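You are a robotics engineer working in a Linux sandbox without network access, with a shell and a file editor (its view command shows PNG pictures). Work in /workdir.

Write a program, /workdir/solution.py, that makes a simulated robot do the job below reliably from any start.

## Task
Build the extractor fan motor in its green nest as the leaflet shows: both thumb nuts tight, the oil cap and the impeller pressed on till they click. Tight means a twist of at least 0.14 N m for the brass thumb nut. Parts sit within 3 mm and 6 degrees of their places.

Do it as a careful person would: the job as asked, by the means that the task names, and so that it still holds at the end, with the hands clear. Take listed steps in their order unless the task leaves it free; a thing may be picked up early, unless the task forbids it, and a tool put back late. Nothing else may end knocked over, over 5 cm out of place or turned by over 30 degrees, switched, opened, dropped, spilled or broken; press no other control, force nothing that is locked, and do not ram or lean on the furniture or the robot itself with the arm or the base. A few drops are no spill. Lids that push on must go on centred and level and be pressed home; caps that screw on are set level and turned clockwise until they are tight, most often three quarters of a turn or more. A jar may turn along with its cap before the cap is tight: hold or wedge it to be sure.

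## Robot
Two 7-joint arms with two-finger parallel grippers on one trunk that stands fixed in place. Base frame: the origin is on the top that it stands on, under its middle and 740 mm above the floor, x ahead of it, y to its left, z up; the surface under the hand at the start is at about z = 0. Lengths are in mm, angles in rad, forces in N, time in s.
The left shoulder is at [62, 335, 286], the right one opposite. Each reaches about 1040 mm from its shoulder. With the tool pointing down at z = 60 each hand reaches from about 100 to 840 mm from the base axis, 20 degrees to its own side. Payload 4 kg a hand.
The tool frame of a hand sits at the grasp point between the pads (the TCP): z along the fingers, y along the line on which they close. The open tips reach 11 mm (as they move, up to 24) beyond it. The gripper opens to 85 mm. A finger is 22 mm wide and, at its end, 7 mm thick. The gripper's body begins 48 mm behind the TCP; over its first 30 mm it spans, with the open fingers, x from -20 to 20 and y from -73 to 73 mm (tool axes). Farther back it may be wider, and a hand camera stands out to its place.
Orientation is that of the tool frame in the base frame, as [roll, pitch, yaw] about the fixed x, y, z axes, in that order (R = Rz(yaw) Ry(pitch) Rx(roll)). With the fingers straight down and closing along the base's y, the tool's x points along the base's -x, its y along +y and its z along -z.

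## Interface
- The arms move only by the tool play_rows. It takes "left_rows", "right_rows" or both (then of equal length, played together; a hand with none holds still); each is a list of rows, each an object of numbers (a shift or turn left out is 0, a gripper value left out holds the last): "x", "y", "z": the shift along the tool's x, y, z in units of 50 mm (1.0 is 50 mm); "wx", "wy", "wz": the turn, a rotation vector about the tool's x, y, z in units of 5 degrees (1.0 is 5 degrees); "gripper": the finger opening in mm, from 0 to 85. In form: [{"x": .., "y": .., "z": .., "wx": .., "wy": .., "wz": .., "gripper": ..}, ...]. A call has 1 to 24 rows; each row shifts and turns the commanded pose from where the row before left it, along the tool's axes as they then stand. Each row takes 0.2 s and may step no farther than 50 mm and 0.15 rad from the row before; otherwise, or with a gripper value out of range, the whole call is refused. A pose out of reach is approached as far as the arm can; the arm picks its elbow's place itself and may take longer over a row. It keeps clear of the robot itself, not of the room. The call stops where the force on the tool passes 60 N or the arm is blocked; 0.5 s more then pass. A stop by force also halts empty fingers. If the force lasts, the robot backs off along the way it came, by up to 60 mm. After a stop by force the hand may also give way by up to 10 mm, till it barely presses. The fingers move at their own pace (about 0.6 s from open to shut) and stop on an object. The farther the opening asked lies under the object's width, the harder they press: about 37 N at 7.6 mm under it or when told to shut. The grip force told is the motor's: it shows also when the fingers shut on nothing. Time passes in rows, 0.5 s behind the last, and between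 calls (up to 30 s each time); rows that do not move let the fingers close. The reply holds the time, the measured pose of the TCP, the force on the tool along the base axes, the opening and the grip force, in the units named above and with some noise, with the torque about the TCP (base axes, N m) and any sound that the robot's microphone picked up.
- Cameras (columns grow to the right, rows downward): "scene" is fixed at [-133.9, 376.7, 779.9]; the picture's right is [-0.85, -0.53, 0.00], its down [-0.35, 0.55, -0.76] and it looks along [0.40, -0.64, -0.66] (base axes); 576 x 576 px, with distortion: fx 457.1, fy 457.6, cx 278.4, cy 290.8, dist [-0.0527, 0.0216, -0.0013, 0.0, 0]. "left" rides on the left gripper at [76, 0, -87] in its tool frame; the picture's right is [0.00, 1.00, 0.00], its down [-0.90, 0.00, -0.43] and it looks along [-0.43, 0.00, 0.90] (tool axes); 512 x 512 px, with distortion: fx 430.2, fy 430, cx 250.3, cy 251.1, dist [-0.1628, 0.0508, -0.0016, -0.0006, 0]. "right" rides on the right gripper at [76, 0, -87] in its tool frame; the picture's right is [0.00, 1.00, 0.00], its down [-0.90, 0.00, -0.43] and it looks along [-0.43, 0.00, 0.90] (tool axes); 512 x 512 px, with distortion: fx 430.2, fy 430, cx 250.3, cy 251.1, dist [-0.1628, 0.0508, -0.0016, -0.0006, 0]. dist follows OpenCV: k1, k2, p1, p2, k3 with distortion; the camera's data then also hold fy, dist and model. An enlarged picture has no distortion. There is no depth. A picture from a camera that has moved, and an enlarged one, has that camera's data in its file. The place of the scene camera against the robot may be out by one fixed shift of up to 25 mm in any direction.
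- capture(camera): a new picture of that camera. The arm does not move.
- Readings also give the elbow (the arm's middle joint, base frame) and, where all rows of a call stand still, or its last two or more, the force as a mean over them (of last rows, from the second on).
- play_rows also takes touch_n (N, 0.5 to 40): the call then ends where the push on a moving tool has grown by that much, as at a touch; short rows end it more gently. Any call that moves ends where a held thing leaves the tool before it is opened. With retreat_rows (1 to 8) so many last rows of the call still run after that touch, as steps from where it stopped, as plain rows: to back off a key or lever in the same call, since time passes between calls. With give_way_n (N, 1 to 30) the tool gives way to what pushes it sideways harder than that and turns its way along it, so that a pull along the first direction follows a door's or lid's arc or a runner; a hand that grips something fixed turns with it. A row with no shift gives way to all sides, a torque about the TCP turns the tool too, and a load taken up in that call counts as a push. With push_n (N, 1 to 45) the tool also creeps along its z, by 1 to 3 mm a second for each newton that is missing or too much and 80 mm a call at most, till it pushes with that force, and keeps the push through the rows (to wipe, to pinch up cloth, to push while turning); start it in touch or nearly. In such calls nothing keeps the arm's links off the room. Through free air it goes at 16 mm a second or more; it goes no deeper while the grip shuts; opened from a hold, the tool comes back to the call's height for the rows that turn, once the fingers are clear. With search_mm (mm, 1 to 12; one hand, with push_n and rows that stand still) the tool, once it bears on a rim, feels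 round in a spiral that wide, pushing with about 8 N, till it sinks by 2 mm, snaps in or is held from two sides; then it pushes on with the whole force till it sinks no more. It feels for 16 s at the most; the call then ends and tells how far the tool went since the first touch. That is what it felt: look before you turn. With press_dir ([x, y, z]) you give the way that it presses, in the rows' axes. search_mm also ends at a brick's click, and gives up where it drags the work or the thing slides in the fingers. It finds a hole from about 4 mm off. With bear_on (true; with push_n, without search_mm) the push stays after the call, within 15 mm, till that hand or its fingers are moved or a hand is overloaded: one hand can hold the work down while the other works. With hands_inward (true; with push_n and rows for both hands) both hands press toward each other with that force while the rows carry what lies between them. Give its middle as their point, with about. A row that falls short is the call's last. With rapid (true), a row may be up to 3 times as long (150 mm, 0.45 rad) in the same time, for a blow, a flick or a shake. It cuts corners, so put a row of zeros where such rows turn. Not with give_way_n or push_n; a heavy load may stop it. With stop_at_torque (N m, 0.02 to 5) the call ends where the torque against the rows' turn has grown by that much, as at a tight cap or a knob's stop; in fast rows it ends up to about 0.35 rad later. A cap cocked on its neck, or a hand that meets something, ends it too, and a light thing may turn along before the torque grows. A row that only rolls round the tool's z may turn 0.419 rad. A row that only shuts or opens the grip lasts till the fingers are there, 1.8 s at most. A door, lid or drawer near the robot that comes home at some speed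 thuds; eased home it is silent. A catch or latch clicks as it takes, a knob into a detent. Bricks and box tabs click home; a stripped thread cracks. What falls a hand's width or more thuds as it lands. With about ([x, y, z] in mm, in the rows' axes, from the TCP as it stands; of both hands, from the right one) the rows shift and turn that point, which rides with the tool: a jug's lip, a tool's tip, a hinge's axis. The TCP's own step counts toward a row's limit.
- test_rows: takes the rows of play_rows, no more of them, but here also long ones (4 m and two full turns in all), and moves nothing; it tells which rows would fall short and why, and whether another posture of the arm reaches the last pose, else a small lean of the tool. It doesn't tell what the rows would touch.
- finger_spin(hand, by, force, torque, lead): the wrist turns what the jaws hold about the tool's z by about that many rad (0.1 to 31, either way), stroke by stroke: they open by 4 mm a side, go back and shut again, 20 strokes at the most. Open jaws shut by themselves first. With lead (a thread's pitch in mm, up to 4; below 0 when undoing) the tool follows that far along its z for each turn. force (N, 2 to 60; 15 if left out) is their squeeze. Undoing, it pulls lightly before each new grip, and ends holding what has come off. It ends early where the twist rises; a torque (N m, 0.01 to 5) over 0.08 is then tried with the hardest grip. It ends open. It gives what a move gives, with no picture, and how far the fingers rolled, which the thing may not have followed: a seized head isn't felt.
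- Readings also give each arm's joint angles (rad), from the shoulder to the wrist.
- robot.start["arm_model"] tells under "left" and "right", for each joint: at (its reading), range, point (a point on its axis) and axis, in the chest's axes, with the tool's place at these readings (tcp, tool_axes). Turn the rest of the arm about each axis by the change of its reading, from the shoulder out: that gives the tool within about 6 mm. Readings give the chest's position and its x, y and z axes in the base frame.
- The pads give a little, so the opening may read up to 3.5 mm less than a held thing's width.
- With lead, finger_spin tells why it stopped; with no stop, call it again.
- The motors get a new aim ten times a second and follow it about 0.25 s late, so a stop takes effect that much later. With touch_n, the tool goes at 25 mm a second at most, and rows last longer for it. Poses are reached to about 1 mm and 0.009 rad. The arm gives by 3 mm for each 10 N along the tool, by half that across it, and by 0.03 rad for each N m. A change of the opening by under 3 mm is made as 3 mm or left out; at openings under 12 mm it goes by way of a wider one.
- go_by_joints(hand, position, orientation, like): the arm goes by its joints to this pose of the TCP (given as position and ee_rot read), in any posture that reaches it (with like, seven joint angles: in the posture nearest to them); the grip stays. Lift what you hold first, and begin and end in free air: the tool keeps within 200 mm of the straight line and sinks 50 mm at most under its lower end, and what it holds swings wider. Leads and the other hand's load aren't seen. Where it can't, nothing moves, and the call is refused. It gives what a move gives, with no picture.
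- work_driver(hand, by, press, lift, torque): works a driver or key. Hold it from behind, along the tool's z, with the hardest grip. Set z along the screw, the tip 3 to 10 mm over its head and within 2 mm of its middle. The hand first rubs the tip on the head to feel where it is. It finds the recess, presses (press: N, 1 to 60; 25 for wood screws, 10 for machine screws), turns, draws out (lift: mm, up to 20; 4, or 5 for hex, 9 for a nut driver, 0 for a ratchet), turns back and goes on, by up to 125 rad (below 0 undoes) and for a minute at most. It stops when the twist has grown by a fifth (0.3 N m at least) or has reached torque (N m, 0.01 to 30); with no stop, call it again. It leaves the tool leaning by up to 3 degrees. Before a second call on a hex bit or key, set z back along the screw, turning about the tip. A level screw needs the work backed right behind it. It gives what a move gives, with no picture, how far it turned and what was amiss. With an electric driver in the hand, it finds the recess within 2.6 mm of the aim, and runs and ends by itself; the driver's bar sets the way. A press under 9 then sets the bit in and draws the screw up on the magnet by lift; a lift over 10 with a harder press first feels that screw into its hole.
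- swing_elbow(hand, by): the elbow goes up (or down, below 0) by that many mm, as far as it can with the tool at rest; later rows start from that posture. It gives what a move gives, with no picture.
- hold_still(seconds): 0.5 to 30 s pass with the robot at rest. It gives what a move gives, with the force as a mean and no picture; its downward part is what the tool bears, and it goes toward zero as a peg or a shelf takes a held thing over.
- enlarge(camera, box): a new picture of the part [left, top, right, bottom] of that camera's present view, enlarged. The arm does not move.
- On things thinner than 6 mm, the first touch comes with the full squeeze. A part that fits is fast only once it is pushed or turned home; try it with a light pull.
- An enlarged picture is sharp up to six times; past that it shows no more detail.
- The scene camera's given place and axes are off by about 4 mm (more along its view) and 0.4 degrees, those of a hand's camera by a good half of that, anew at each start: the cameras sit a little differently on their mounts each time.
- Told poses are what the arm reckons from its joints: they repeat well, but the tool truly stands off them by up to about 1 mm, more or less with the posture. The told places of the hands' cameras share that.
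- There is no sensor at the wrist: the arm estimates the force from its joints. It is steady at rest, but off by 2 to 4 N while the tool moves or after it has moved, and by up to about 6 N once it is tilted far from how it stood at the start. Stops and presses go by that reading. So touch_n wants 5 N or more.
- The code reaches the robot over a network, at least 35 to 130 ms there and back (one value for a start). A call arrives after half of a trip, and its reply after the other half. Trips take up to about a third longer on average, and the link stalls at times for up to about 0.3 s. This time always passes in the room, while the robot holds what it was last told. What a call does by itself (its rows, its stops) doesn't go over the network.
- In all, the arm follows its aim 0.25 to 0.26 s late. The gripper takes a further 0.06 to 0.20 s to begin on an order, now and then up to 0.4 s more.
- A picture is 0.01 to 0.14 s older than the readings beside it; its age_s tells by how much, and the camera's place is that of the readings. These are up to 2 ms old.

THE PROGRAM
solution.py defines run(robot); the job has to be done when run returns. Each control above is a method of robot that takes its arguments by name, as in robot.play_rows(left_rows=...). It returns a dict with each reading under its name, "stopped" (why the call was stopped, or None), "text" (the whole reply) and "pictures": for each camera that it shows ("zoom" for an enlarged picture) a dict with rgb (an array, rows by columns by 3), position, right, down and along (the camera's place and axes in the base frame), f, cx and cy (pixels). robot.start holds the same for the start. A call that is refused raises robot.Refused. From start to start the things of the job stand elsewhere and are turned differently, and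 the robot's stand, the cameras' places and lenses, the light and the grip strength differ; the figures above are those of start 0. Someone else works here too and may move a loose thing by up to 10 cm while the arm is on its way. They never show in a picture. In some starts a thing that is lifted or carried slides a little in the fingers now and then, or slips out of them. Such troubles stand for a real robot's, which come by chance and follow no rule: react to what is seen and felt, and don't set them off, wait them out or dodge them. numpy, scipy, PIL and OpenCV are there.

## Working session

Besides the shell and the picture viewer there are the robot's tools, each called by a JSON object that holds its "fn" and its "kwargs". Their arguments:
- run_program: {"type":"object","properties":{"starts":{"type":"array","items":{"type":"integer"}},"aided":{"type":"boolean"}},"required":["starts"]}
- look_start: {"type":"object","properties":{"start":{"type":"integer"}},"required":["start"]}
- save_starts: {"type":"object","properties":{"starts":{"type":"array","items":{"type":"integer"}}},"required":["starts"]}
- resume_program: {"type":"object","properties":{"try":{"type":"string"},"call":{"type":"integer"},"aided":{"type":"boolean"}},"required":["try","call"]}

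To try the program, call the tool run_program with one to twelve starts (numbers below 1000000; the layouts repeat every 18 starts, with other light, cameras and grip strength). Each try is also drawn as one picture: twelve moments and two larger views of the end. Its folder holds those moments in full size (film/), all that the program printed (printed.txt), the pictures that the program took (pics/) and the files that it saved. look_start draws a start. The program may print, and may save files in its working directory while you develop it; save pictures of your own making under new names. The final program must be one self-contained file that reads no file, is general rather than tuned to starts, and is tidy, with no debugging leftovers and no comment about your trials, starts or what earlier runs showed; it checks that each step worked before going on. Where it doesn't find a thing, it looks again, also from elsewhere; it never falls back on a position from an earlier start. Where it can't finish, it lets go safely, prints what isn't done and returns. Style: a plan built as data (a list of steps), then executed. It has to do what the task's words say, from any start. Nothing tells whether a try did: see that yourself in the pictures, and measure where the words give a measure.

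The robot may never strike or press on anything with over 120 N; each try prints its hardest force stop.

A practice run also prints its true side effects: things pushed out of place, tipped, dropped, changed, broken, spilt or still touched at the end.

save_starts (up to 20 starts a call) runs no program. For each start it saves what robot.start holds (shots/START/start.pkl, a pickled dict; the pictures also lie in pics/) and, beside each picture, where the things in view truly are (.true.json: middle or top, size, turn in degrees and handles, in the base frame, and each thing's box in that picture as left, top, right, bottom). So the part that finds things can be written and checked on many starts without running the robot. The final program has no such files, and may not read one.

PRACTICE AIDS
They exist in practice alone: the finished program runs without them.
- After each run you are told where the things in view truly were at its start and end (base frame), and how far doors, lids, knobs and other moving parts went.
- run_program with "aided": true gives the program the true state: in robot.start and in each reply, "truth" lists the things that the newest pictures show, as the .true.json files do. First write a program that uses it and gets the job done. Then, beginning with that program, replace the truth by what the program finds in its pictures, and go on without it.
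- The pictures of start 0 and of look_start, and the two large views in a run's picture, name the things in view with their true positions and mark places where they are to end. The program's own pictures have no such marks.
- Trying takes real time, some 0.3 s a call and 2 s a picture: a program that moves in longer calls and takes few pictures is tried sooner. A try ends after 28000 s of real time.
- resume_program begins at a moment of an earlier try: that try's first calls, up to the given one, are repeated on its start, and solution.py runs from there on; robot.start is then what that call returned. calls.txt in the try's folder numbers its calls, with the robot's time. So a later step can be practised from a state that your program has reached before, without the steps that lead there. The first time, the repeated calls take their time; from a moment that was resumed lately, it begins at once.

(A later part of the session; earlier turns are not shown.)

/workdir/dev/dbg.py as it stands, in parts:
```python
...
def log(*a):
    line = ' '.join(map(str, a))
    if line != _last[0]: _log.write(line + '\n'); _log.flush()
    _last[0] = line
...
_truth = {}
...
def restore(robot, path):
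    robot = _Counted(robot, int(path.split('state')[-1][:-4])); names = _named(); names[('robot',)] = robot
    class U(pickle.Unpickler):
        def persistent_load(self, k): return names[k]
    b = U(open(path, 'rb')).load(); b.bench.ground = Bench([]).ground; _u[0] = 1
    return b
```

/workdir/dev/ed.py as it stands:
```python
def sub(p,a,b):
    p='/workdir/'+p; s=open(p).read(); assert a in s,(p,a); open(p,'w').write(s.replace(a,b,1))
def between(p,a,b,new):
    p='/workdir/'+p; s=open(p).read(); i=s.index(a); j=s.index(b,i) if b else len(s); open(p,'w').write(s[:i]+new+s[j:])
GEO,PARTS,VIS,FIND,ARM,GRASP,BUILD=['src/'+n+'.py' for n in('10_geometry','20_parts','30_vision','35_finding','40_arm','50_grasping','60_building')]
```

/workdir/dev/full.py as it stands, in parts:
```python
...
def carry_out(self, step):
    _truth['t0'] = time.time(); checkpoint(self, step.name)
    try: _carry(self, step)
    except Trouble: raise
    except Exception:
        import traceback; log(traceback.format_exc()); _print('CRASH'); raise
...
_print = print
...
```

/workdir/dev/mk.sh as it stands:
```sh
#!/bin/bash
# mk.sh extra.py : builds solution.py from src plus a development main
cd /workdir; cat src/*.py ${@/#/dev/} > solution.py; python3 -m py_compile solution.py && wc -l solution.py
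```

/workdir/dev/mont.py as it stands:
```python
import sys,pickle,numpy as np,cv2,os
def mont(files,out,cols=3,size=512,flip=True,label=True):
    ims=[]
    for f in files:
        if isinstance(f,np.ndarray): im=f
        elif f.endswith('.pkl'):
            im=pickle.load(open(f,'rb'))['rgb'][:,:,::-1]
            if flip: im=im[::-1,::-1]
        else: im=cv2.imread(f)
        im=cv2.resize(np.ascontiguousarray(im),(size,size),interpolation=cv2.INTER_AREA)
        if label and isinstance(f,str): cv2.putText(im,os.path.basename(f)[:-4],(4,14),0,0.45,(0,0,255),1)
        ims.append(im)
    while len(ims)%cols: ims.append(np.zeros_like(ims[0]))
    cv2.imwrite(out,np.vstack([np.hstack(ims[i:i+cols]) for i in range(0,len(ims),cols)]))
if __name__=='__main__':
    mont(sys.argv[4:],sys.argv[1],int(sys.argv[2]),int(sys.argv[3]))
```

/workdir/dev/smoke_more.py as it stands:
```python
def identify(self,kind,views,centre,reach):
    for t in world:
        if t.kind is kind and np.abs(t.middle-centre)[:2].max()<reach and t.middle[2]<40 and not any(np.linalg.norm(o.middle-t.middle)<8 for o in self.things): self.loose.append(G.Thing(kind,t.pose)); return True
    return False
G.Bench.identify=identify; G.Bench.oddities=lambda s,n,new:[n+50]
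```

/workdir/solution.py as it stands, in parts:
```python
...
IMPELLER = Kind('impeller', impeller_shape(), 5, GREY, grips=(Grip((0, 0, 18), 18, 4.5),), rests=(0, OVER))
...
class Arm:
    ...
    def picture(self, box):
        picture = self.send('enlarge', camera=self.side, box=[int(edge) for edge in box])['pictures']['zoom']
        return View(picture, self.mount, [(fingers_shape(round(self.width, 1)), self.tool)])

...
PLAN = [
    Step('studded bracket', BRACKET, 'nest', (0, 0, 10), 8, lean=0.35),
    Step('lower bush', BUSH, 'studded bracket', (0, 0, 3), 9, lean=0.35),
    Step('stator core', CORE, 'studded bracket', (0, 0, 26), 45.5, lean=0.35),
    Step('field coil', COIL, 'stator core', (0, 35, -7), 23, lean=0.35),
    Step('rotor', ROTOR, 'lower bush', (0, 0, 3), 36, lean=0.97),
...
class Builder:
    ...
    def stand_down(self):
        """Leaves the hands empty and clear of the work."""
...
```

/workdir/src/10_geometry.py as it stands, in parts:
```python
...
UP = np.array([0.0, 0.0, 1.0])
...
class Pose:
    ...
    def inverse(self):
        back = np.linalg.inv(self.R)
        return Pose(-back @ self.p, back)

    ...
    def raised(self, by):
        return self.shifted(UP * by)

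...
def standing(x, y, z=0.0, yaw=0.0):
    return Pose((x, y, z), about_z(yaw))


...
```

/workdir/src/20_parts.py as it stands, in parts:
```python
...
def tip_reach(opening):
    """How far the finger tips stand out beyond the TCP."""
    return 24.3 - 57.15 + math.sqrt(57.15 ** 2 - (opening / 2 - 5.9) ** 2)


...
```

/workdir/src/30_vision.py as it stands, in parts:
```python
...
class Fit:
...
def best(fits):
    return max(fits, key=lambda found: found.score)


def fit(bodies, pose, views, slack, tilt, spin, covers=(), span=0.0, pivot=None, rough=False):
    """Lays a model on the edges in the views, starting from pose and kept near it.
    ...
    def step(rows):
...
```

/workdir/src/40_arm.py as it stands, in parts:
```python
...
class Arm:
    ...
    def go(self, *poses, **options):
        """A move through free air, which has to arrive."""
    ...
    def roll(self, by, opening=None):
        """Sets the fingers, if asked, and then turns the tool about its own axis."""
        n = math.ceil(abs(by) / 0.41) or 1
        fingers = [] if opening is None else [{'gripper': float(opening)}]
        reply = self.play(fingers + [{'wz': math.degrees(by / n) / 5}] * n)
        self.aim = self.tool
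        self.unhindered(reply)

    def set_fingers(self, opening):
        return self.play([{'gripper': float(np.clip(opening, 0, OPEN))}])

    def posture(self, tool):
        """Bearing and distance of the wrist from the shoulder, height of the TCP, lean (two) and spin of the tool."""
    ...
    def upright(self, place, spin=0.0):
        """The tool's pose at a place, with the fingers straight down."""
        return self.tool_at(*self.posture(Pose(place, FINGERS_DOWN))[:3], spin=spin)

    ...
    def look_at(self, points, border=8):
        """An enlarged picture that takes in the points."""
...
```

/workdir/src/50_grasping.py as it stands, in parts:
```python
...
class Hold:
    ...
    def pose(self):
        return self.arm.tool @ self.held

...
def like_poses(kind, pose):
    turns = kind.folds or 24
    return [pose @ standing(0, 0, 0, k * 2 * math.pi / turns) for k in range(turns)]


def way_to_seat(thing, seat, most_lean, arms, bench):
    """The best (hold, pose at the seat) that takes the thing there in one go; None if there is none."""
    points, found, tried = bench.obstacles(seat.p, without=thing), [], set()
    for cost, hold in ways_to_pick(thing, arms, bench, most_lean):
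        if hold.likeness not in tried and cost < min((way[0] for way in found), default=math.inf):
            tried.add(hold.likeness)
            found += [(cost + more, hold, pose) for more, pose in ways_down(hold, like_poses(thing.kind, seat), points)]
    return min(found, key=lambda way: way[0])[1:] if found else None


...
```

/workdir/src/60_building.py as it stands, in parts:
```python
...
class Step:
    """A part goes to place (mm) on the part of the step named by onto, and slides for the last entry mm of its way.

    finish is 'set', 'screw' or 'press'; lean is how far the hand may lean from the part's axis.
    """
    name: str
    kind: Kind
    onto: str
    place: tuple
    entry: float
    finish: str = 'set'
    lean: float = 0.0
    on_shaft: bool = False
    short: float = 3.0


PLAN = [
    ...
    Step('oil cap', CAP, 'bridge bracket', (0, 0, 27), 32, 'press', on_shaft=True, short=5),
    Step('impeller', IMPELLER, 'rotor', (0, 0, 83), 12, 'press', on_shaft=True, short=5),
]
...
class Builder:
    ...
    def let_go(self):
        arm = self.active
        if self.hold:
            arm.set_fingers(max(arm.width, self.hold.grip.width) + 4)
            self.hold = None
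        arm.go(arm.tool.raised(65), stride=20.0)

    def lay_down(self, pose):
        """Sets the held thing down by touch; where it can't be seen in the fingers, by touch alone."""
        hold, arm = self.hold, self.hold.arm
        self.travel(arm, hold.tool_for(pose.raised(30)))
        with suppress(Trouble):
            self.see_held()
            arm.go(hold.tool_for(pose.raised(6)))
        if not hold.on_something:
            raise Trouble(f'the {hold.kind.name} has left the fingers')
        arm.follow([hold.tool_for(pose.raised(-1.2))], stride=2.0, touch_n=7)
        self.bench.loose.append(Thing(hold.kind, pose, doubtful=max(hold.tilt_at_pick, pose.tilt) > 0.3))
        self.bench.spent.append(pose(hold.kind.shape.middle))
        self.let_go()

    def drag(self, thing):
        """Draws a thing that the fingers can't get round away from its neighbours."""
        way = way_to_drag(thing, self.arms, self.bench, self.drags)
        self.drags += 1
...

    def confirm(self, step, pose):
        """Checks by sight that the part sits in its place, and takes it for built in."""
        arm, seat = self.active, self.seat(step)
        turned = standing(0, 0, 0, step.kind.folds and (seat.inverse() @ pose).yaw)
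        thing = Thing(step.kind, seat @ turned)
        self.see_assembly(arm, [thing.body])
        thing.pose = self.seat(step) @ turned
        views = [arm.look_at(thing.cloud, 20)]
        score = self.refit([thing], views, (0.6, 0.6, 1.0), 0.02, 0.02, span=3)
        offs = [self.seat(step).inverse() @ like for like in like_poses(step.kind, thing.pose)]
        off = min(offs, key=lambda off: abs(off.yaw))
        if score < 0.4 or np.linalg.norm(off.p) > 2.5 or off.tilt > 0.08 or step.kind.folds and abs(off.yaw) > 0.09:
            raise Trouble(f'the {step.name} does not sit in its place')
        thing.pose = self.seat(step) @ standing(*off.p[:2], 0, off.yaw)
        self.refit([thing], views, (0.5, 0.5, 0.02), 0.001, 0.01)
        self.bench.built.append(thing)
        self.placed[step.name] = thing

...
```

```bash
cd /workdir/dev; cat > x.py <<'EOF'
from ed import *
sub(BUILD, '''    def confirm(self, step, pose):
''', '''    def turn_back(self, step):
        """Where a part has spun with the shaft, takes it by its hub and turns it back to how it should stand."""
        arm, seat, kind, grip = self.active, self.seat(step), step.kind, step.kind.grips[0]
        covers = [thing.body for thing in self.bench.fixed]
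        for _ in range(3):
            view = arm.look_at(seat(kind.shape.cloud), 20)
            seen = best(fit(kind.shape, seat @ standing(0, 0, 0, yaw), [view], 1.0, 0.02, 0.06, covers, span=3)
                        for yaw in np.arange(0, 2 * math.pi / kind.folds, 0.105))
            off = offset(kind, seen.pose, seat)
            if seen.score < 0.4 or abs(off.yaw) < 0.035:
                return
            hub = seen.pose(grip.point) + UP * (tip_reach(grip.width) - grip.bite)
            tool = arm.upright(hub, arm.posture(arm.tool)[5])
            arm.go(tool.raised(20), opening=grip.width + 10)
            arm.go(tool, stride=6.0)
            arm.roll(off.yaw, grip.width - 3)
            arm.set_fingers(grip.width + 6)
            self.let_go()

    def confirm(self, step, pose):
''')
sub(BUILD, '''        offs = [self.seat(step).inverse() @ like for like in like_poses(step.kind, thing.pose)]
        off = min(offs, key=lambda off: abs(off.yaw))
''', '''        off = offset(step.kind, thing.pose, self.seat(step))
''')
sub(BUILD, '''                self.let_go()
                self.confirm(step, pose)
''', '''                self.let_go()
                if step.spins:
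                    self.turn_back(step)
                self.confirm(step, pose)
''')
sub(BUILD, '''    short: float = 3.0
''', '''    short: float = 3.0
    spins: bool = False
''')
sub(BUILD, "12, 'press', on_shaft=True, short=5),", "12, 'press', on_shaft=True, short=5, spins=True),")
sub(BUILD, '''    finish is 'set', 'screw' or 'press'; lean is how far the hand may lean from the part's axis.
''', '''    finish is 'set', 'screw' or 'press'; lean is how far the hand may lean from the part's axis; short is how far
    over its place the part may stand before it is finished; a part that spins can be turned out of true by a touch.
''')
sub(GRASP, '''def way_to_seat(''', '''def offset(kind, pose, seat):
    """The pose in the seat's axes, turned to the nearest of the like positions."""
    return min((seat.inverse() @ like for like in like_poses(kind, pose)), key=lambda off: abs(off.yaw))


def way_to_seat(''')
EOF
python3 x.py; cat lib.py | head -60
```

```text
import sys,pickle,json,glob,time,os
for _f in sorted(glob.glob('/workdir/src/*.py')): exec(compile(open(_f).read(),_f,'exec'))
from mont import mont
np.set_printoptions(precision=2,suppress=True,linewidth=200)
def load(f): return pickle.load(open(f,'rb'))
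def over(view,bodies,covers=(),z=1,col=(255,0,255),im=None):
    if im is None: im=cv2.resize(np.ascontiguousarray(view.rgb[:,:,::-1]),None,fx=z,fy=z,interpolation=cv2.INTER_CUBIC)
    pts,_=view.visible(bodies,covers)
    for u in (view.project(pts)+.5)*z-.5:
        i,j=int(round(u[0])),int(round(u[1])); im[j:j+1+(z>1),i:i+1+(z>1)]=col
    return im
def pic(path):
    d=json.load(open(path.replace('.png','.json'))); d={k:(np.array(v) if isinstance(v,list) else v) for k,v in d.items()}
    d['rgb']=cv2.imread(path)[:,:,::-1].copy(); return d
CAM0=Pose([76,0,-87],np.array([[0,1,0],[-0.9022,0,-0.4313],[-0.4313,0,0.9022]]).T)
def bright(im,g=.6): return (255*(im/255.)**g).astype(np.uint8)
def kept(f):
    d=load(f); v=View(dict(rgb=d['rgb'],position=d['p'],right=d['R'][:,0],down=d['R'][:,1],along=d['R'][:,2],f=d['f'],cx=d['c'][0],cy=d['c'][1]))
    if 'tool' in d: v.tool=Pose(*d['tool']); v.covers=[(fingers_shape(round(d['w'],1)),v.tool)]
    v.more=d; return v
NAMES={'studded bracket':BRACKET,'bronze bush':BUSH,'stator core':CORE,'field coil':COIL,'small cage rotor':ROTOR,'shaft spacer':SPACER,'bridge bracket':BRIDGE,'felt oil ring':FELT,'brass thumb nut':NUT,'oil cap':CAP,'impeller':IMPELLER,'rotor block':BLOCK}
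def truth(s):
    out=[]
    for f in glob.glob(f'/workdir/shots/{s%18}/pics/*.true.json'):
        for t in json.load(open(f))['things']:
            if t['name'] in NAMES and not any(np.linalg.norm(np.subtract(t['centre'],c))<3 for _,c in out): out.append((NAMES[t['name']],np.array(t['centre'])))
    b={0:(470,-105),1:(470,-105),8:(470,-105),9:(470,-105),15:(470,-105),5:(520,-355),10:(470,-505),11:(470,-305)}.get(s%18,(520,-255) if s%18 in(6,7,13,16) else (520,-155))
    return out+[(NEST,np.array([b[0]-144+12.5,b[1]-51,17]))]
def survey(s):
    d=sorted(glob.glob(f'/workdir/runs/*_start{s}/sv0.pkl'))[-1][:-7]
    return [kept(f) for f in sorted(glob.glob(d+'sv*.pkl'))]
def draw_bench(B):
    im=np.where(cv2.morphologyEx((~B.open).astype(np.uint8),cv2.MORPH_OPEN,np.ones((3,3),np.uint8))[...,None]==0,220,90).astype(np.uint8).repeat(3,2); im=cv2.resize(im,None,fx=3,fy=3,interpolation=cv2.INTER_NEAREST)
    for t in B.things:
        c=((t.cloud[:,:2]-B.ORIGIN)/B.CELL*3+1).astype(int); im[c[:,0],c[:,1]]=(0,0,255) if t.pose.tilt<.2 else (255,0,0)
    return np.ascontiguousarray(im[::-1,::-1][90:780,350:1250])
def compare(B,s):
    T=truth(s); out=[]
    for t in B.things:
        d=min([np.linalg.norm((t.middle-c)[:2]) for k,c in T if k is t.kind]+[999])
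        if 6<d<300 or t.pose.tilt>.2: out.append(f'ODD {t.kind.name} {t.middle.round()} tilt {t.pose.tilt:.2f} d={d:.0f}')
    return out+[f'missing {k.name}' for k in KINDS if B.missing(k)]
class Mock:
    def __init__(s,n): s.start=load(f'/workdir/shots/{n%18}/start.pkl')
def builder(s,views=None):
    b=Builder(Mock(s)); f=f'/workdir/tmp/bench{s}.pkl'
    if views is None and os.path.exists(f):
        d=load(f); K={k.name:k for k in KINDS}; B=b.bench
        B.open,B.heaps,B.used=d['open'],d['heaps'],d['used']
        for n,p,R in d['things']:
            t=Thing(K[n],Pose(p,R))
            if K[n] is NEST: B.nest=t
            else: B.loose.append(t)
    else:
        B=b.bench; B.update(views or survey(s))
        pickle.dump(dict(open=B.open,heaps=B.heaps,used=B.used,things=[(t.kind.name,t.pose.p,t.pose.R) for t in B.things]),open(f,'wb'))
    b.placed['nest']=b.bench.nest
    return b
def truth_full(s):
    out=[]
```

```bash
cd /workdir; cat > dev/e13.py <<'EOF'

# ---- resume at the impeller; then turn it out of true on purpose and see it turned back
def run(robot):
    b = restore(robot, '/workdir/runs/044_start407/state429.pkl')
    step = PLAN[-1]
    def true():
        b.active.picture([0, 0, 512, 512]); log('   TRUE', [(t['centre'], t['yaw'], t['tilt']) for t in _truth['now'] if 'impeller' in t['name']])
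    try:
        b.carry_out(step); true()
        arm, grip = b.active, IMPELLER.grips[0]
        for angle in (0.07, -0.3, 0.6):
            thing = b.placed['impeller']; b.bench.built.remove(thing)
            tool = arm.upright(thing.pose(grip.point) + UP * (tip_reach(18) - grip.bite), arm.posture(arm.tool)[5])
            arm.go(tool.raised(20), opening=28); arm.go(tool, stride=6.0); arm.roll(angle, 15); arm.set_fingers(24); b.let_go(); true()
            t = time.time(); b.turn_back(step); log('   took', time.time() - t); true(); b.confirm(step, thing.pose)
        b.stand_down()
    except Exception:
        import traceback; log(traceback.format_exc()); _print('CRASH')
EOF
awk 'length>120' src/*.py; dev/mk.sh dbg.py full.py e13.py; OMP_NUM_THREADS=1 timeout 300 python3 dev/smoke.py 16 2 0.01 | tail -3; dev/mk.sh dbg.py full.py e13.py; tail -3 solution.py
```

```text
2313 solution.py
!! impeller: the right arm fell short of its aim
!! impeller: the impeller is no longer where it was
2313 solution.py
        b.stand_down()
    except Exception:
        import traceback; log(traceback.format_exc()); _print('CRASH')
```

{"fn": "resume_program", "kwargs": {"try": "044_start407", "call": 429, "aided": true}}

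```text
start 407: the program ran to its end; ended at 802 s after 96 calls; force stops 0; side effects: none; picture: runs/045_start407/film.png
truly, at the start (base frame, mm): studded bracket middle [94.0, -226.0, 36.0], turned -51.0 degrees; bronze bush middle [435.0, -236.0, 9.0], turned 114.0 degrees; stator core middle [214.0, -188.0, 8.0], turned -20.0 degrees; field coil middle [327.0, -126.0, 17.0], turned 96.0 degrees; small cage rotor middle [501.0, -551.0, 48.0], turned 34.0 degrees; shaft spacer middle [380.0, -213.0, 5.0], turned -120.0 degrees; bridge bracket middle [178.0, -314.0, 14.0], turned -177.0 degrees; bronze bush middle [218.0, -552.0, 9.0], turned -3.0 degrees; felt oil ring middle [255.0, -316.0, 4.0], turned -36.0 degrees; brass thumb nut middle [257.0, -450.0, 10.0], turned 50.0 degrees; brass thumb nut middle [376.0, -559.0, 10.0], turned 26.0 degrees; oil cap middle [311.0, -192.0, 10.0], turned -68.0 degrees; impeller middle [479.0, -436.0, 12.0], turned -71.0 degrees; domed wire guard middle [355.0, 27.0, 30.0], turned -90.0 degrees; chrome trim ring middle [515.0, 10.0, 5.0], turned -90.0 degrees; centre cap middle [200.0, -30.0, 10.0], turned -90.0 degrees
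truly, at the end (base frame, mm): studded bracket middle [325.0, -355.0, 46.0], turned -90.0 degrees; bronze bush middle [325.0, -356.0, 22.0], turned 29.0 degrees; stator core middle [338.0, -355.0, 44.0], turned -90.0 degrees; field coil middle [366.0, -356.0, 46.0], turned -90.0 degrees; small cage rotor middle [325.0, -356.0, 64.0], turned 59.0 degrees; shaft spacer middle [325.0, -356.0, 60.0], turned -134.0 degrees; bridge bracket middle [325.0, -355.0, 65.0], turned -90.0 degrees; brass thumb nut middle [325.0, -323.0, 81.0], turned 105.0 degrees; brass thumb nut middle [325.0, -387.0, 81.0], turned -15.0 degrees; oil cap middle [325.0, -355.0, 89.0], turned -151.0 degrees; impeller middle [325.0, -357.0, 111.0], turned -89.0 degrees; push-on retainer middle [200.0, 138.0, 8.0], turned -90.0 degrees; motor shell middle [511.0, 235.0, 20.0], turned -90.0 degrees; push-on retainer middle [200.0, 91.0, 8.0], turned -90.0 degrees; domed wire guard middle [355.0, 27.0, 30.0], turned -90.0 degrees; small fan motor middle [511.0, 120.0, 60.0], turned -90.0 degrees
```

```bash
cd /workdir; grep -v "see_assembly\|turn_back impeller score 0.[0-4]" runs/045_start407/log.txt | cut -c1-170
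```

```text
#### checkpoint 429 impeller
pick impeller at [ 480. -434.   12.] tilt 0 right lean 0 w 18 open 30 [691s]
  fit001 see_closely impeller score 0.72 moved [-0.63  0.51  0.59] turned [ 0.   -0.01 -0.24] at [ 478.25 -433.88    0.67]
  fit002 see_closely impeller score 0.73 moved [ 0.01 -0.    0.03] turned [ 0.01 -0.04 -0.  ] at [ 478.27 -433.88    0.71]
   grip force 24.3
insert impeller [701s]
  fit003 see_held impeller score 0.59 moved [0.84 0.19 0.13] turned [0.71 0.03 0.01] at [ 326.43 -355.01  135.73]
  fit006 see_shaft shaft end score 0.00 moved [0. 0. 0.] turned [0. 0. 0.] at [ 324.93 -354.78   16.47]
  fit007 see_held impeller score 0.59 moved [-0.29 -0.18 -0.05] turned [ 0.07 -0.03  0.01] at [ 325.56 -355.13  120.58]
   hover [-0.47  0.4  14.65]
  t=718.5 row 9 (right hand): the force on the tool changed by as much as was asked
   gap True [0.53 0.05 1.45]
press impeller [726s]
  t=729.1 row 5 (right hand): the force on the tool changed by as much as was asked
  t=734.2 heard: snap
  fit010 turn_back impeller score 0.68 moved [0.64 0.21 0.5 ] turned [-0.15 -0.2   2.84] at [ 325.65 -354.93   99.83]
  fit011 turn_back impeller score 0.68 moved [0.47 0.2  0.51] turned [-0.15 -0.2  -3.18] at [ 325.65 -354.93   99.83]
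  fit022 turn_back impeller score 0.66 moved [-0.07  0.32  0.48] turned [-0.12 -0.16  0.17] at [ 325.01 -354.81   99.81]
  fit023 turn_back impeller score 0.66 moved [-0.23  0.3   0.49] turned [-0.11 -0.15 -5.84] at [ 325.01 -354.81   99.82]
  fit033 turn_back impeller score 0.66 moved [-0.02  0.48  0.48] turned [-0.12 -0.15  5.99] at [ 325.01 -354.81   99.81]
confirm impeller [774s]
  fit036 confirm impeller score 0.66 moved [-0.14  0.23  0.69] turned [-0.12 -0.14  0.07] at [ 325.04 -354.82   99.86]
  fit037 confirm impeller score 0.63 moved [-0.27  0.12  0.01] turned [-0.01  0.    0.01] at [ 324.77 -354.69   99.18]
   confirm impeller 0.0 [-0.32 -0.38  0.01]
   TRUE [([325.0, -357.0, 111.0], -89.0, 0)]
   TRUE [([325.0, -357.0, 111.0], -93.0, 0)]
  fit038 turn_back impeller score 0.66 moved [-0.05  0.14  0.74] turned [-0.12 -0.13 -4.09] at [ 325.24 -354.91   99.91]
  fit049 turn_back impeller score 0.66 moved [0.08 0.18 0.74] turned [-0.13 -0.13  1.73] at [ 325.24 -354.91   99.91]
  fit050 turn_back impeller score 0.67 moved [0.04 0.2  0.81] turned [-0.14 -0.14 -0.02] at [ 325.22 -354.85   99.98]
  fit051 turn_back impeller score 0.66 moved [-0.13  0.18  0.81] turned [-0.13 -0.12 -6.02] at [ 325.22 -354.85   99.98]
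  fit061 turn_back impeller score 0.66 moved [0.09 0.35 0.81] turned [-0.15 -0.13  5.8 ] at [ 325.22 -354.85   99.98]
   took 10.370180368423462
   TRUE [([325.0, -357.0, 111.0], -89.0, 0)]
confirm impeller [797s]
  fit064 confirm impeller score 0.66 moved [-0.25  0.04  0.67] turned [-0.12 -0.15 -0.07] at [ 325.25 -354.85  100.05]
  fit065 confirm impeller score 0.63 moved [-0.27  0.11  0.01] turned [-0.01 -0.    0.01] at [ 324.98 -354.74   99.39]
   confirm impeller 0.0 [-0.13 -0.49  0.01]
   TRUE [([326.0, -357.0, 111.0], -72.0, 0)]
  fit068 turn_back impeller score 0.67 moved [-0.16 -0.27  0.68] turned [-0.17 -0.22  5.32] at [ 325.21 -355.22  100.05]
  fit069 turn_back impeller score 0.67 moved [-0.32 -0.32  0.68] turned [-0.16 -0.22 -0.69] at [ 325.21 -355.22  100.06]
  fit078 turn_back impeller score 0.67 moved [-0.46 -0.48  0.8 ] turned [-0.16 -0.1  -0.05] at [ 325.02 -355.38  100.17]
  fit079 turn_back impeller score 0.67 moved [-0.63 -0.5   0.8 ] turned [-0.16 -0.1  -6.06] at [ 325.02 -355.38  100.18]
  fit089 turn_back impeller score 0.67 moved [-0.41 -0.33  0.8 ] turned [-0.17 -0.09  5.77] at [ 325.02 -355.38  100.18]
   took 10.554801940917969
   TRUE [([325.0, -357.0, 111.0], -89.0, 0)]
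confirm impeller [817s]
  fit092 confirm impeller score 0.66 moved [-0.11 -0.32  0.58] turned [-0.17 -0.12 -0.11] at [ 325.04 -355.5   100.13]
  fit093 confirm impeller score 0.64 moved [-0.23  0.11  0.01] turned [-0.01 -0.   -0.01] at [ 324.81 -355.39   99.56]
   confirm impeller 0.0 [ 0.24 -0.31  0.01]
   TRUE [([324.0, -357.0, 111.0], -124.0, 0)]
  fit100 turn_back impeller score 0.66 moved [ 0.43 -0.29  0.18] turned [-0.14 -0.15  1.44] at [ 325.56 -355.49   99.73]
  fit101 turn_back impeller score 0.66 moved [ 0.31 -0.4   0.18] turned [-0.14 -0.16 -4.57] at [ 325.56 -355.49   99.73]
  fit106 turn_back impeller score 0.66 moved [-0.04 -0.16  0.21] turned [-0.18 -0.17 -0.04] at [ 325.12 -355.35   99.75]
  fit107 turn_back impeller score 0.66 moved [-0.21 -0.18  0.21] turned [-0.17 -0.16 -6.05] at [ 325.12 -355.35   99.75]
  fit117 turn_back impeller score 0.66 moved [ 0.01 -0.01  0.21] turned [-0.18 -0.16  5.78] at [ 325.12 -355.35   99.75]
   took 9.288195133209229
   TRUE [([325.0, -357.0, 111.0], -89.0, 0)]
confirm impeller [837s]
  fit120 confirm impeller score 0.65 moved [ 0.02 -0.14  0.62] turned [-0.15 -0.17  0.05] at [ 325.14 -355.37   99.79]
  fit121 confirm impeller score 0.64 moved [-0.25  0.11  0.01] turned [-0.01 -0.    0.  ] at [ 324.89 -355.25   99.18]
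   confirm impeller 0.0 [ 0.06 -0.2   0.01]
```

```bash
cd /workdir; cat dev/smoke.py; time OMP_NUM_THREADS=1 timeout 500 python3 dev/smoke.py 16 2 0.01 | tail -12
```

```text
"""Runs solution.py against a kinematic mock whose vision is faked: catches Python errors in the logic. smoke.py LAYOUT SEED [DROP]"""
import sys,os,runpy,types
sys.path.insert(0,'/workdir/dev'); import lib
from lib import np,Rotation,turn,load,math
os.makedirs('/workdir/tmp/smoke',exist_ok=True); os.chdir('/workdir/tmp/smoke')
G=types.ModuleType('sol'); sys.modules['sol']=G; exec(compile(open('/workdir/solution.py').read(),'solution.py','exec'),G.__dict__)
s=int(sys.argv[1]); rng=np.random.default_rng(int(sys.argv[2])); DROP=float(sys.argv[3]) if len(sys.argv)>3 else 0.0
T=lib.true_builder(s).bench; K={k.name:k for k in G.KINDS}; B=[None]; world=[G.Thing(K[t.kind.name],G.Pose(t.pose.p,t.pose.R)) for t in T.loose]
class R:
    class Refused(Exception): pass
    def __init__(r):
        r.start=load(f'/workdir/shots/{s%18}/start.pkl'); r.s={k:v for k,v in r.start.items() if k not in('pictures','arm_model')}; r.held=None; r.s['text']=''
    def tool(r,h): return G.Pose(r.s[h+'_position'],Rotation.from_euler('xyz',r.s[h+'_ee_rot']).as_matrix())
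    def play_rows(r,left_rows=None,right_rows=None,**o):
        h,rows=('left',left_rows) if left_rows else ('right',right_rows); P=r.tool(h); out={'stopped':None}; assert 1<=len(rows)<=24
        for w in rows:
            d=np.array([w.get(k,0) for k in 'xyz'])*50; q=np.radians([5*w.get(k,0) for k in('wx','wy','wz')]); assert np.linalg.norm(d)<=50.01 and np.linalg.norm(q)<(.419 if not q[:2].any() and not d.any() else .15)
            P=P@G.Pose(d,turn(q))
            if r.held: r.held[0].pose=P@r.held[1]
            if 'gripper' in w:
                g=w['gripper']; r.held=None; r.s[h+'_grip_width']=g
                c=[(np.linalg.norm(P.inverse()(t.pose(gr.point))-[0,0,G.tip_reach(gr.width)-gr.bite])+abs(g-gr.shut),t,gr) for t in world for gr in t.kind.grips if g<gr.width-1 and (abs(P.R[:,1]@t.pose.R[:,2])<.4 if gr.across is None else abs(P.R[:,1]@t.pose.R@gr.across)>.9)]
                c=min(c,key=lambda x:x[0],default=(99,))
                if c[0]<14: _,t,gr=c; r.held=(t,P.inverse()@t.pose); r.s[h+'_grip_width']=gr.width-.3; r.g=g
            if r.held and not o and np.linalg.norm(d)>1 and rng.random()<DROP:
                t=r.held[0]; t.pose=G.standing(*(t.middle[:2] if np.linalg.norm((t.middle-T.nest.middle)[:2])>110 else B[0].bench.free_spots(t.middle,None)[0][:2]),0,rng.uniform(0,6))@t.kind.resting(rng.choice(t.kind.rests)*(t.kind is not G.IMPELLER)); r.held=None; r.s[h+'_grip_width']=r.g; out['stopped']='            the held thing left'; break
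        if 'touch_n' in o and r.held: P=P.raised(3 if r.held[0].pose.p[2]>5 else 1); r.held[0].pose=P@r.held[1]
        if o.get('push_n',0)>(15 if rng.random()<.5 else 20): out['heard']='snap'
        r.s[h+'_position']=list(P.p); r.s[h+'_ee_rot']=list(Rotation.from_matrix(P.R).as_euler('xyz'))
        if B[0]: a=[a for a in B[0].arms if a.side==h][0]; j=list(r.s[h+'_joint angles']); j[2]=0; j[6]=-a.outward*a.posture(P)[5]; r.s[h+'_joint angles']=j
        return {**r.s,**out}
    def enlarge(r,camera,box):
        c=r.tool(camera)@lib.CAM0; return {'pictures':{'zoom':dict(rgb=np.zeros((512,512,3),np.uint8),position=c.p,right=c.R[:,0],down=c.R[:,1],along=c.R[:,2],f=430,cx=256,cy=256)}}
    def hold_still(r,seconds): return dict(r.s)
    def go_by_joints(r,hand,position,orientation,like):
        r.s[hand+'_position']=position; r.s[hand+'_ee_rot']=orientation; r.s[hand+'_joint angles']=like; return {**r.s,'stopped':None}
    def swing_elbow(r,hand,by): return dict(r.s)
    def finger_spin(r,hand,**k): return {**r.s,'stopped':'            the twist rose'}
def fit(bodies,pose,views,*a,**k):
    shape=bodies if isinstance(bodies,G.Shape) else bodies[0][0]
    if shape in(G.NEST.shape,G.SHAFT_END) or not any(shape is k.shape for k in G.KINDS) or not isinstance(bodies,G.Shape) and len(bodies)>1: return G.Fit(pose,.8)
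    near=[t for t in world if t.kind.shape is shape and np.linalg.norm(t.middle-pose(shape.middle))<10]
    return G.Fit(pose,.8 if near else .1)
def update(self,views):
    self.nest=self.nest or G.Thing(G.NEST,G.Pose(T.nest.pose.p,T.nest.pose.R)); self.open,self.heaps,self.used=T.open,T.heaps,T.used
    self.loose=[G.Thing(t.kind,t.pose) for t in world if t.middle[2]<12 or np.linalg.norm((t.middle-T.nest.middle)[:2])>60]
G.fit=fit; G.Bench.update=update; G.Thing.has_its_colour=lambda *a:True; G.Arm.calibrate=lambda s:True
init=G.Builder.__init__
def __init__(self,robot): init(self,robot); B[0]=self
G.Builder.__init__=__init__
if 'checkpoint' in G.__dict__: G.checkpoint=lambda *a:None
if 'LAST' in G.__dict__: G.LAST=13
if os.path.exists('/workdir/dev/smoke_more.py'): exec(open('/workdir/dev/smoke_more.py').read())
G.run(R())
if os.path.exists('log.txt'): os.system('grep -A14 "Traceback" log.txt | tail -14; grep "!!" log.txt | cut -c1-110 | tail -8')
!! impeller: the right arm fell short of its aim
!! impeller: the impeller is no longer where it was
real	0m3.426s
user	0m3.315s
sys	0m0.063s
```

```bash
cd /workdir; cat src/*.py > solution.py; cp solution.py backup/solution_045.py; time OMP_NUM_THREADS=1 timeout 500 python3 dev/smoke.py 16 2 0.01 | tail -12; cat src/00_head.py; cat src/35_finding.py
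```

```text
!! impeller: the right arm fell short of its aim
!! impeller: the impeller is no longer where it was
stator core: the right arm was stopped:             the held thing left
oil cap: the right arm was stopped:             the held thing left
oil cap: the right arm was stopped:             the held thing left
The motor is built.
"""Builds the extractor fan motor in its green nest, step by step as the leaflet shows."""
import itertools
import math
from contextlib import suppress
from dataclasses import dataclass
from functools import cached_property, lru_cache

import cv2
import numpy as np
from scipy.spatial import KDTree
from scipy.spatial.transform import Rotation




# ---------------------------------------------------------------- finding things on the table

@dataclass(eq=False)
class Thing:
    """A doubtful thing needs a closer look before it is taken."""
    kind: Kind
    pose: Pose
    doubtful: bool = False

    @property
    def body(self):
        return self.kind.shape, self.pose

    @property
    def middle(self):
        return self.pose(self.kind.shape.middle)

    @property
    def cloud(self):
        return self.pose(self.kind.shape.cloud)

    def overlaps(self, other):
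        """Whether the two would have to run through each other."""
        if np.linalg.norm(self.middle - other.middle) > 140:
            return False
        mine, theirs = self.cloud, other.cloud
        if other.kind is NEST:
            return other.kind.shape.holds(other.pose.inverse()(mine[mine[:, 2] > 10])).sum() > 0.05 * len(mine)
        outline = cv2.convexHull(theirs[:, :2].astype(np.float32))
        return cv2.pointPolygonTest(outline, tuple(self.middle[:2]), True) > (-8 if other.kind is self.kind else 0)

    def sunk_in(self, other):
        """The share of it that would lie inside the other."""
        return other.kind.shape.holds(other.pose.inverse()(self.cloud)).mean()

    def resembles(self, pose):
        """Whether a pose is much the same as its own."""
        turned = self.pose.R.T @ pose.R
        angle = np.linalg.norm(turn_of(turned)) if self.kind.folds else math.acos(np.clip(turned[2, 2], -1, 1))
        return angle < 0.38 and np.linalg.norm(pose(self.kind.shape.middle) - self.middle) < 6

    def nudged(self):
        """Its pose shifted or turned a little, every way."""
        pivot, axes = Pose(self.middle, self.pose.R), [*np.eye(3), *-np.eye(3)]
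        nudges = [Pose(2.5 * axis) for axis in axes] + [Pose(R=turn(0.16 * axis)) for axis in axes]
        return [pivot @ nudge @ pivot.inverse() @ self.pose for nudge in nudges]

    def views_of(self, views, share=0.6):
        """The views, three at most, that show the most of it."""
        shown = [(view.shows(self.cloud[::5]).mean(), view) for view in views]
        return [view for part, view in sorted(shown, key=lambda pair: -pair[0])[:3] if part >= share]

    def has_its_colour(self, views):
        """Judged by the views together or, as metal may glare, by the darkest; None if they can't tell."""
        colours = [colour for view in views if (colour := view.colour(*self.body)) is not None]
        if not colours:
            return None
        return any(self.kind.tint.matches(*colour) for colour in (np.median(colours, axis=0), min(colours, key=sum)))

    def right_way_round(self, views):
        """Its pose, or the pose half a turn on, whichever has the brass where the views show it."""
        def brassiness(pose):
            total = 0.0
            for view in views:
                pixels = view.project(pose(self.kind.brass)).astype(np.float32)[None]
                near = disc(math.ceil(1.2 / view.pixel_size(pose.p)))
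                yellow = cv2.dilate(view.light[..., 0] - view.light[..., 2], near)
                total += cv2.remap(yellow, pixels, None, cv2.INTER_LINEAR, borderMode=cv2.BORDER_REPLICATE).sum()
            return total

        if self.kind.brass is None or self.pose.tilt > 0.3:
            return self.pose
        return max(self.pose, self.pose @ standing(0, 0, 0, math.pi), key=brassiness)


@lru_cache(maxsize=None)
def template(kind, fall):
    """Some of the level edges that show from above when the thing rests in that way: points and headings."""
    rest, shape, found = kind.resting(fall), kind.shape, []
    for k in range(3):
        samples = shape.showing(rest.inverse()(about_z(0.4 + k * 2.1) @ [150, 0, 420]))
        found.append(np.hstack([rest(samples[:, :3]), samples[:, 3:] @ rest.R.T]))
    found = np.vstack(found)
    found = found[np.abs(found[:, 5]) < 0.6]
    found = found[np.random.default_rng(0).permutation(len(found))[:90]]
    return found[:, :3], np.arctan2(found[:, 4], found[:, 3])


class Plan:
    """A view's edges as if its camera looked straight down, less those of known bodies. Rows run along x."""

    def __init__(self, view, grain, blur, known=()):
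        outline = np.array([view.ground(pixel * view.size)[:2] for pixel in np.ndindex(2, 2)])
        self.eye, self.grain, self.low, self.high = view.camera.p, grain, outline.min(0), outline.max(0)
        x, y = np.meshgrid(*(np.arange(a, b, grain) for a, b in zip(self.low, self.high)), indexing='ij')
        pixels = view.project(np.dstack([x, y, 0 * x])).astype(np.float32)
        light, wanted = (cv2.remap(image, pixels, None, cv2.INTER_LINEAR, borderMode=cv2.BORDER_REPLICATE)
                         for image in (view.light, view.unexplained(known)))
        wanted *= ((pixels > 2) & (pixels < view.size - 3)).all(-1)
        field = np.dstack([edge_field(light), np.ones(x.shape, np.float32)]) * wanted[..., None]
        self.field = cv2.GaussianBlur(field, (0, 0), blur / grain)

    def at_height(self, z, origin, cell, cells):
        """The edges on a grid, if they all lay at that height; the third channel tells where the view counts."""
        scale = self.eye[2] / (self.eye[2] - z)
        shift = (self.eye[:2] + (origin - self.eye[:2]) * scale - self.low) / self.grain
        step = scale * cell / self.grain
        return cv2.warpAffine(self.field, np.array([[step, 0, shift[1]], [0, step, shift[0]]]), cells[::-1],
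                              flags=cv2.INTER_LINEAR | cv2.WARP_INVERSE_MAP)


class Chart:
    """The plans of many views laid over each other, for finding things that rest on the table in known ways."""
    CELL, LEVEL, RIM = 1.5, 4.0, 64

    def __init__(self, views):
        self.views, self.plans, self.layers = views, [Plan(view, 0.75, 0.9) for view in views], {}
        corners = np.array([corner for plan in self.plans for corner in (plan.low, plan.high)])
        self.origin = corners.min(0) - self.RIM * self.CELL
        self.cells = (np.ptp(corners, axis=0) / self.CELL).astype(int) + 2 * self.RIM

    def layer(self, level):
        if level not in self.layers:
            total = sum(plan.at_height(level * self.LEVEL, self.origin, self.CELL, self.cells) for plan in self.plans)
            self.layers[level] = [total[..., k] / np.maximum(total[..., 2], 1) for k in (0, 1)]
        return self.layers[level]

    def proposals(self, kind, fall, number=50):
        """The poses at which the thing's level edges lie best on the chart's."""
        points, headings = template(kind, fall)
        folds = kind.folds if fall in (0, OVER) else 1
        turns = math.ceil(2 * math.pi * np.linalg.norm(points[:, :2], axis=1).mean() / 3.5 / folds) if folds else 1
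        yaws = np.arange(turns) * 2 * math.pi / max(folds, 1) / turns
        h, w = self.cells - 2 * self.RIM
        top, top_yaw = np.zeros((h, w), np.float32), np.zeros((h, w), np.float32)
        for yaw in yaws:
            total = np.zeros((h, w), np.float32)
            cells = np.round((points @ about_z(yaw).T) / [self.CELL, self.CELL, self.LEVEL]).astype(int)
            for (i, j, level), heading in zip(cells + [self.RIM, self.RIM, 0], 2 * (headings + yaw)):
                for field, share in zip(self.layer(level), (math.cos(heading), -math.sin(heading))):
                    cv2.scaleAdd(field[i:i + h, j:j + w], share, total, total)
            top_yaw[total > top] = yaw
            top = np.maximum(top, total)
        peaks = np.argwhere((top == cv2.dilate(top, np.ones((9, 9), np.uint8))) & (top > 0.03 * len(points)))
        peaks = peaks[np.argsort(-top[tuple(peaks.T)])[:number]]
        return [standing(*(self.origin + (peak + self.RIM) * self.CELL), 0, top_yaw[tuple(peak)]) @ kind.resting(fall)
                for peak in peaks]


ASPECTS = all_round(180)


@lru_cache(maxsize=None)
def aspect(kind, index):
    """Some of the edge samples that show from one of the ASPECTS, about the middle, and how many there are in all."""
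    samples = kind.shape.showing(kind.shape.middle + 450 * ASPECTS[index])
    chosen = samples[np.random.default_rng(0).permutation(len(samples))[:48]]
    return chosen[:, :3] - kind.shape.middle, chosen[:, 3:], len(samples)


def attitudes(kind):
    """Axes for all the ways in which a thing can be turned, some 15 degrees apart."""
    ups = [up for up in ASPECTS if up[2] > -0.15 or not kind.two_ended]
    if not kind.folds:
        return [swing(UP, axis) for axis in ups]
    ups = [up for up in ups if math.atan2(up[1], up[0]) % (2 * math.pi) <= 2 * math.pi / kind.folds]
    return [about_z(k * math.pi / 12) @ swing(up, UP) for up in ups for k in range(24)]


def sweep(kind, views, known, centre, reach, highest):
    """Likely poses, in any attitude, of a thing within reach of a place and with its foot no higher than highest."""
    cell = max(0.8, kind.size / 48)
    n, rim = 2 * round(reach / cell) + 1, math.ceil(0.7 * kind.size / cell)
    origin = centre[:2] - (n // 2 + rim) * cell
    heights = np.arange(0, highest + kind.size / 2 + 5 * cell, 4 * cell)
    stacks = []
    for view in views:
        plan = Plan(view, 0.3, 0.8 * cell, known)
        stack = np.array([plan.at_height(z, origin, cell, (n + 2 * rim,) * 2)[..., :2] for z in heights])
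        stack /= np.linalg.norm(stack, axis=-1, keepdims=True) + 0.3 / cell
        stacks.append(np.moveaxis(stack, -1, 0).copy())
    found = []
    for axes in attitudes(kind):
        foot = -((kind.shape.cloud - kind.shape.middle) @ axes[2]).min()
        first = round(foot / (4 * cell))
        levels = np.s_[first:first + 1 + math.ceil(highest / (4 * cell))]
        total = np.zeros((len(heights[levels]), n, n), np.float32)
        for view, stack in zip(views, stacks):
            eye = view.camera.p - [*centre[:2], foot + highest / 2]
            points, directions, count = aspect(kind, int(np.argmax(ASPECTS @ (eye @ axes))))
            points, directions = points @ axes.T, directions @ axes.T
            cast = (points[:, :2] * eye[2] - eye[:2] * points[:, 2:]) / (eye[2] - points[:, 2:])
            headings = math.sqrt(count) * doubled(unit(directions[:, :2] * eye[2] - eye[:2] * directions[:, 2:]))
            for (i, j), heading in zip(np.round(cast / cell).astype(int) + rim, (headings * (1, -1)).tolist()):
                for field, share in zip(stack, heading):
                    total += share * field[levels, i:i + n, j:j + n]
        k, i, j = np.unravel_index(total.argmax(), total.shape)
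        middle = np.array([*(origin + np.add((i, j), rim) * cell), foot + k * 4 * cell])
        found.append(Fit(Pose(middle - axes @ kind.shape.middle, axes), total.max()))
    return [seen.pose for seen in sorted(found, key=lambda seen: -seen.score)]


class Bench:
    """What is known of the table: the nest, the loose things, the parts built in and the open ground."""
    CELL, ORIGIN, CELLS = 4.0, np.array([-200.0, -1000.0]), (280, 440)
    SURE, RANGE = 0.4, 380.0

    def __init__(self, posts):
        self.nest, self.loose, self.built, self.posts = None, [], [], posts
        self.used, self.spent, self.hunches = np.zeros((0, 2)), [], {kind: [] for kind in KINDS}
        self.open, self.first_open = np.zeros(self.CELLS, bool), None
        x, y = np.indices(self.CELLS) * self.CELL + self.ORIGIN[:, None, None]
        self.ground = np.dstack([x, y, 0 * x])
        self.heaps = np.zeros((0, 3))

    @property
    def fixed(self):
        return [self.nest] * bool(self.nest) + self.built

    @property
    def things(self):
        return self.fixed + self.loose

    def tallest_near(self, point):
        """The height of the tallest loose thing that may stand there by now."""
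        return max([20] + [thing.cloud[:, 2].max() for thing in self.loose if apart(point, thing.middle) < 150])

    def on_table(self, point):
        """Whether a place lies before the robot, off its feet."""
        return point[0] > -20 and all(apart(point, (x, y)) > radius for x, y, radius in self.posts)

    def missing(self, kind):
        return kind.count - sum(thing.kind is kind for thing in self.things)

    def check(self, thing, views):
        """How well the views show the thing near its pose, and the better pose."""
        views = thing.views_of(views)
        if not views or not thing.has_its_colour(views):
            return Fit(thing.pose, 0.0)
        covers = [other.body for other in self.things if other is not thing and apart(other.middle, thing.middle) < 100]
        upright = thing.pose.tilt < 0.03
        return fit(thing.kind.shape, thing.right_way_round(views), views,
                   (3, 3, 0.5 if upright else 2), 0.002 if upright else 0.1, 0.1, covers)

    def update(self, views):
        """Forgets the things that the views no longer show, and looks in them for those not known."""
        self.loose = [thing for thing in self.loose
                      if not thing.views_of(views, 1.0) or self.check(thing, views).score > 0.8 * self.SURE]
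        chart = Chart(views)
        for kind in KINDS:
            self.find(chart, kind, [0], self.SURE + 0.12)
        for kind in KINDS:
            self.find(chart, kind, sorted({0, *kind.rests}), self.SURE)
        self.map_ground(views)

    def find(self, chart, kind, falls, least):
        """Takes in the best matches for the things of this kind that are still missing; weaker ones are hunches."""
        def room_for(thing):
            return self.on_table(thing.middle) and not any(thing.overlaps(other) for other in self.things)

        def merit(seen):
            far = self.nest is not None and np.linalg.norm(seen.pose.p - self.nest.middle) > self.RANGE
            afloat = abs(seen.pose(kind.shape.cloud)[:, 2].min()) > 4.5
            return seen.score - 0.08 * (seen.pose.tilt > 0.1) - 0.1 * (int(far) + int(afloat))

        found, self.hunches[kind] = [], []
        for fall in falls if self.missing(kind) else ():
            hopefuls = (Thing(kind, pose) for pose in chart.proposals(kind, fall))
            fits = (self.check(thing, chart.views) for thing in hopefuls if room_for(thing))
            found += itertools.islice((seen for seen in fits if seen.score > 0), 3 + 2 * kind.count)
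        for seen in sorted(found, key=merit, reverse=True):
            thing = Thing(kind, seen.pose, self.first_open is not None or seen.pose.tilt > 0.1 or merit(seen) < 0.45)
            if merit(seen) < 0.2 or not (self.missing(kind) and room_for(thing)):
                continue
            if merit(seen) < least:
                self.hunches[kind].append(thing.middle)
                continue
            if kind is NEST:
                self.nest = thing
            else:
                self.loose.append(thing)
            self.used = np.vstack([self.used, thing.middle[:2]])

    def identify(self, kind, views, centre, reach):
        """Takes in the thing of that kind that the views show near a place, in any attitude; tells if there is one."""
        near = [thing for thing in self.things if apart(thing.middle, centre) < reach + 130]
        known = [thing.body for thing in near]
        beneath = [thing.cloud[:, 2].max() for thing in self.fixed
                   if np.linalg.norm((thing.cloud - centre)[:, :2], axis=1).min() < reach]

        def settled(poses, rough):
            fits = [fit(kind.shape, pose, views, 4.0, 0.2, 0.2, known, rough=rough) for pose in poses]
            return [seen for seen in fits if possible(Thing(kind, seen.pose))]

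        def possible(thing):
            sunk = sum(thing.sunk_in(other) for other in near)
            return self.on_table(thing.middle) and thing.cloud[:, 2].min() > -4 and sunk < 0.08

        hopefuls = []
        for pose in sweep(kind, views, known, centre, reach, max(beneath, default=0)):
            if len(hopefuls) < 30 and not any(thing.resembles(pose) for thing in hopefuls):
                hopefuls.append(Thing(kind, pose))
        found = settled([thing.pose for thing in hopefuls], True)
        if not found:
            return False
        for _ in range(2):
            seen = max(found, key=lambda seen: seen.evidence)
            if seen.score > 0.25:
                found += settled(Thing(kind, seen.pose).nudged(), False)
        seen = max(found, key=lambda seen: seen.evidence)
        thing = Thing(kind, seen.pose)
        coloured = thing.has_its_colour(views)
        amid_clutter = coloured is None and all(apart(thing.middle, other.middle) > 0.6 * other.kind.size
                                                for other in near)
        if amid_clutter or seen.score < self.SURE + 0.15 * (coloured is False):
            return False
        self.loose.append(thing)
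        self.open_under(thing)
        return True

    def map_ground(self, views):
        """Ground is open where some view shows it plain, or a known thing on it."""
        covered, plain = np.zeros(self.CELLS, bool), np.zeros(self.CELLS, bool)
        for view in views:
            busy = view.sharp.copy()
            for thing in self.things:
                if view.shows(thing.middle, -150):
                    busy[cv2.dilate(view.silhouette(*thing.body), disc(13)) > 0] = 0
            busy = cv2.morphologyEx(busy, cv2.MORPH_CLOSE, disc(24))
            shown = view.shows(self.ground)
            i, j = view.project(self.ground[shown]).astype(int).T
            covered |= shown
            plain[shown] |= busy[j, i] == 0
        self.open[covered] = plain[covered]
        if self.first_open is None:
            self.first_open = self.open.copy()
        self.pile_heaps()

    def cells_of(self, points):
        """The (column, row) in the map of the ground under each point."""
        return np.round((points[:, :2] - self.ORIGIN) / self.CELL).astype(np.int32)[:, ::-1]

    def open_under(self, thing):
        under = cv2.fillConvexPoly(np.zeros(self.CELLS, np.uint8), cv2.convexHull(self.cells_of(thing.cloud)), 1)
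        rim = 12 + 0.3 * thing.cloud[:, 2].max()
        self.open |= cv2.dilate(under, disc(round(rim / self.CELL))) > 0
        self.pile_heaps()

    def pile_heaps(self):
        """Takes the ground that is not open for steep heaps."""
        unknown = cv2.morphologyEx((~self.open).astype(np.uint8), cv2.MORPH_OPEN, np.ones((3, 3), np.uint8))
        _, patches, sizes, _ = cv2.connectedComponentsWithStats(1 - unknown)
        unknown[sizes[patches, cv2.CC_STAT_AREA] < 1500] = 1
        depth = cv2.distanceTransform(unknown, cv2.DIST_L2, 5) * self.CELL
        tops = (self.ground + np.clip(1.6 * depth, 22, 290)[..., None] * UP)[::2, ::2]
        self.heaps = tops[(depth[::2, ::2] > 0) & (depth[::2, ::2] < 220)]

    def oddities(self, near, new):
        """The places round the nest where something small and unknown stands, or has newly come; the nearest first."""
        odd = ~self.open & (self.first_open if new else True)
        _, _, sizes, middles = cv2.connectedComponentsWithStats(odd.astype(np.uint8))
        sides = sizes[:, [cv2.CC_STAT_WIDTH, cv2.CC_STAT_HEIGHT]] * self.CELL
        small = middles[(sides.min(1) > self.CELL) & (sides.max(1) < 130)]
        places = [np.append(middle[::-1] * self.CELL + self.ORIGIN, 0) for middle in small]
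        places = [place for place in places if self.on_table(place) and apart(place, self.nest.middle) < self.RANGE]
        return sorted(places, key=lambda place: np.linalg.norm(place - near))

    def obstacles(self, near, reach=330.0, without=None):
        """Points on whatever stands within reach of a place."""
        ring = np.array([(math.cos(a), math.sin(a), z) for a in np.arange(0, 6.28, 0.15) for z in range(10, 400, 15)])
        points = np.vstack([self.heaps] + [ring * (radius, radius, 1) + (x, y, 0) for x, y, radius in self.posts]
                           + [thing.cloud for thing in self.things if thing is not without])
        return points[np.linalg.norm(points[:, :2] - near[:2], axis=1) < reach]

    def free_spots(self, near, without):
        """Places with bare table around them, in the area where the parts lie; the roomy and near ones first.

        Spots that are spent have been tried for the part in hand.
        """
        taken = np.zeros(self.CELLS, np.uint8)
        cells = self.cells_of(self.obstacles(near, 1e4, without))[:, ::-1]
        taken[tuple(np.clip(cells, 0, np.subtract(self.CELLS, 1)).T)] = 1
        room = cv2.distanceTransform(1 - taken, cv2.DIST_L2, 5) * self.CELL
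        area = cv2.convexHull(self.cells_of(self.used))
        room *= cv2.fillConvexPoly(np.zeros(self.CELLS, np.uint8), area, 1) * self.open
        merit = (np.minimum(room, 75) - 0.06 * np.linalg.norm(self.ground - near, axis=2))[::5, ::5]
        cells = np.argwhere(room[::5, ::5] > 25)
        spots = [self.ground[5 * i, 5 * j] for i, j in cells[np.argsort(-merit[tuple(cells.T)])]]
        return [spot for spot in spots if all(apart(spot, other) > 30 for other in self.spent)]
real	0m35.005s
user	0m34.942s
sys	0m0.059s
```

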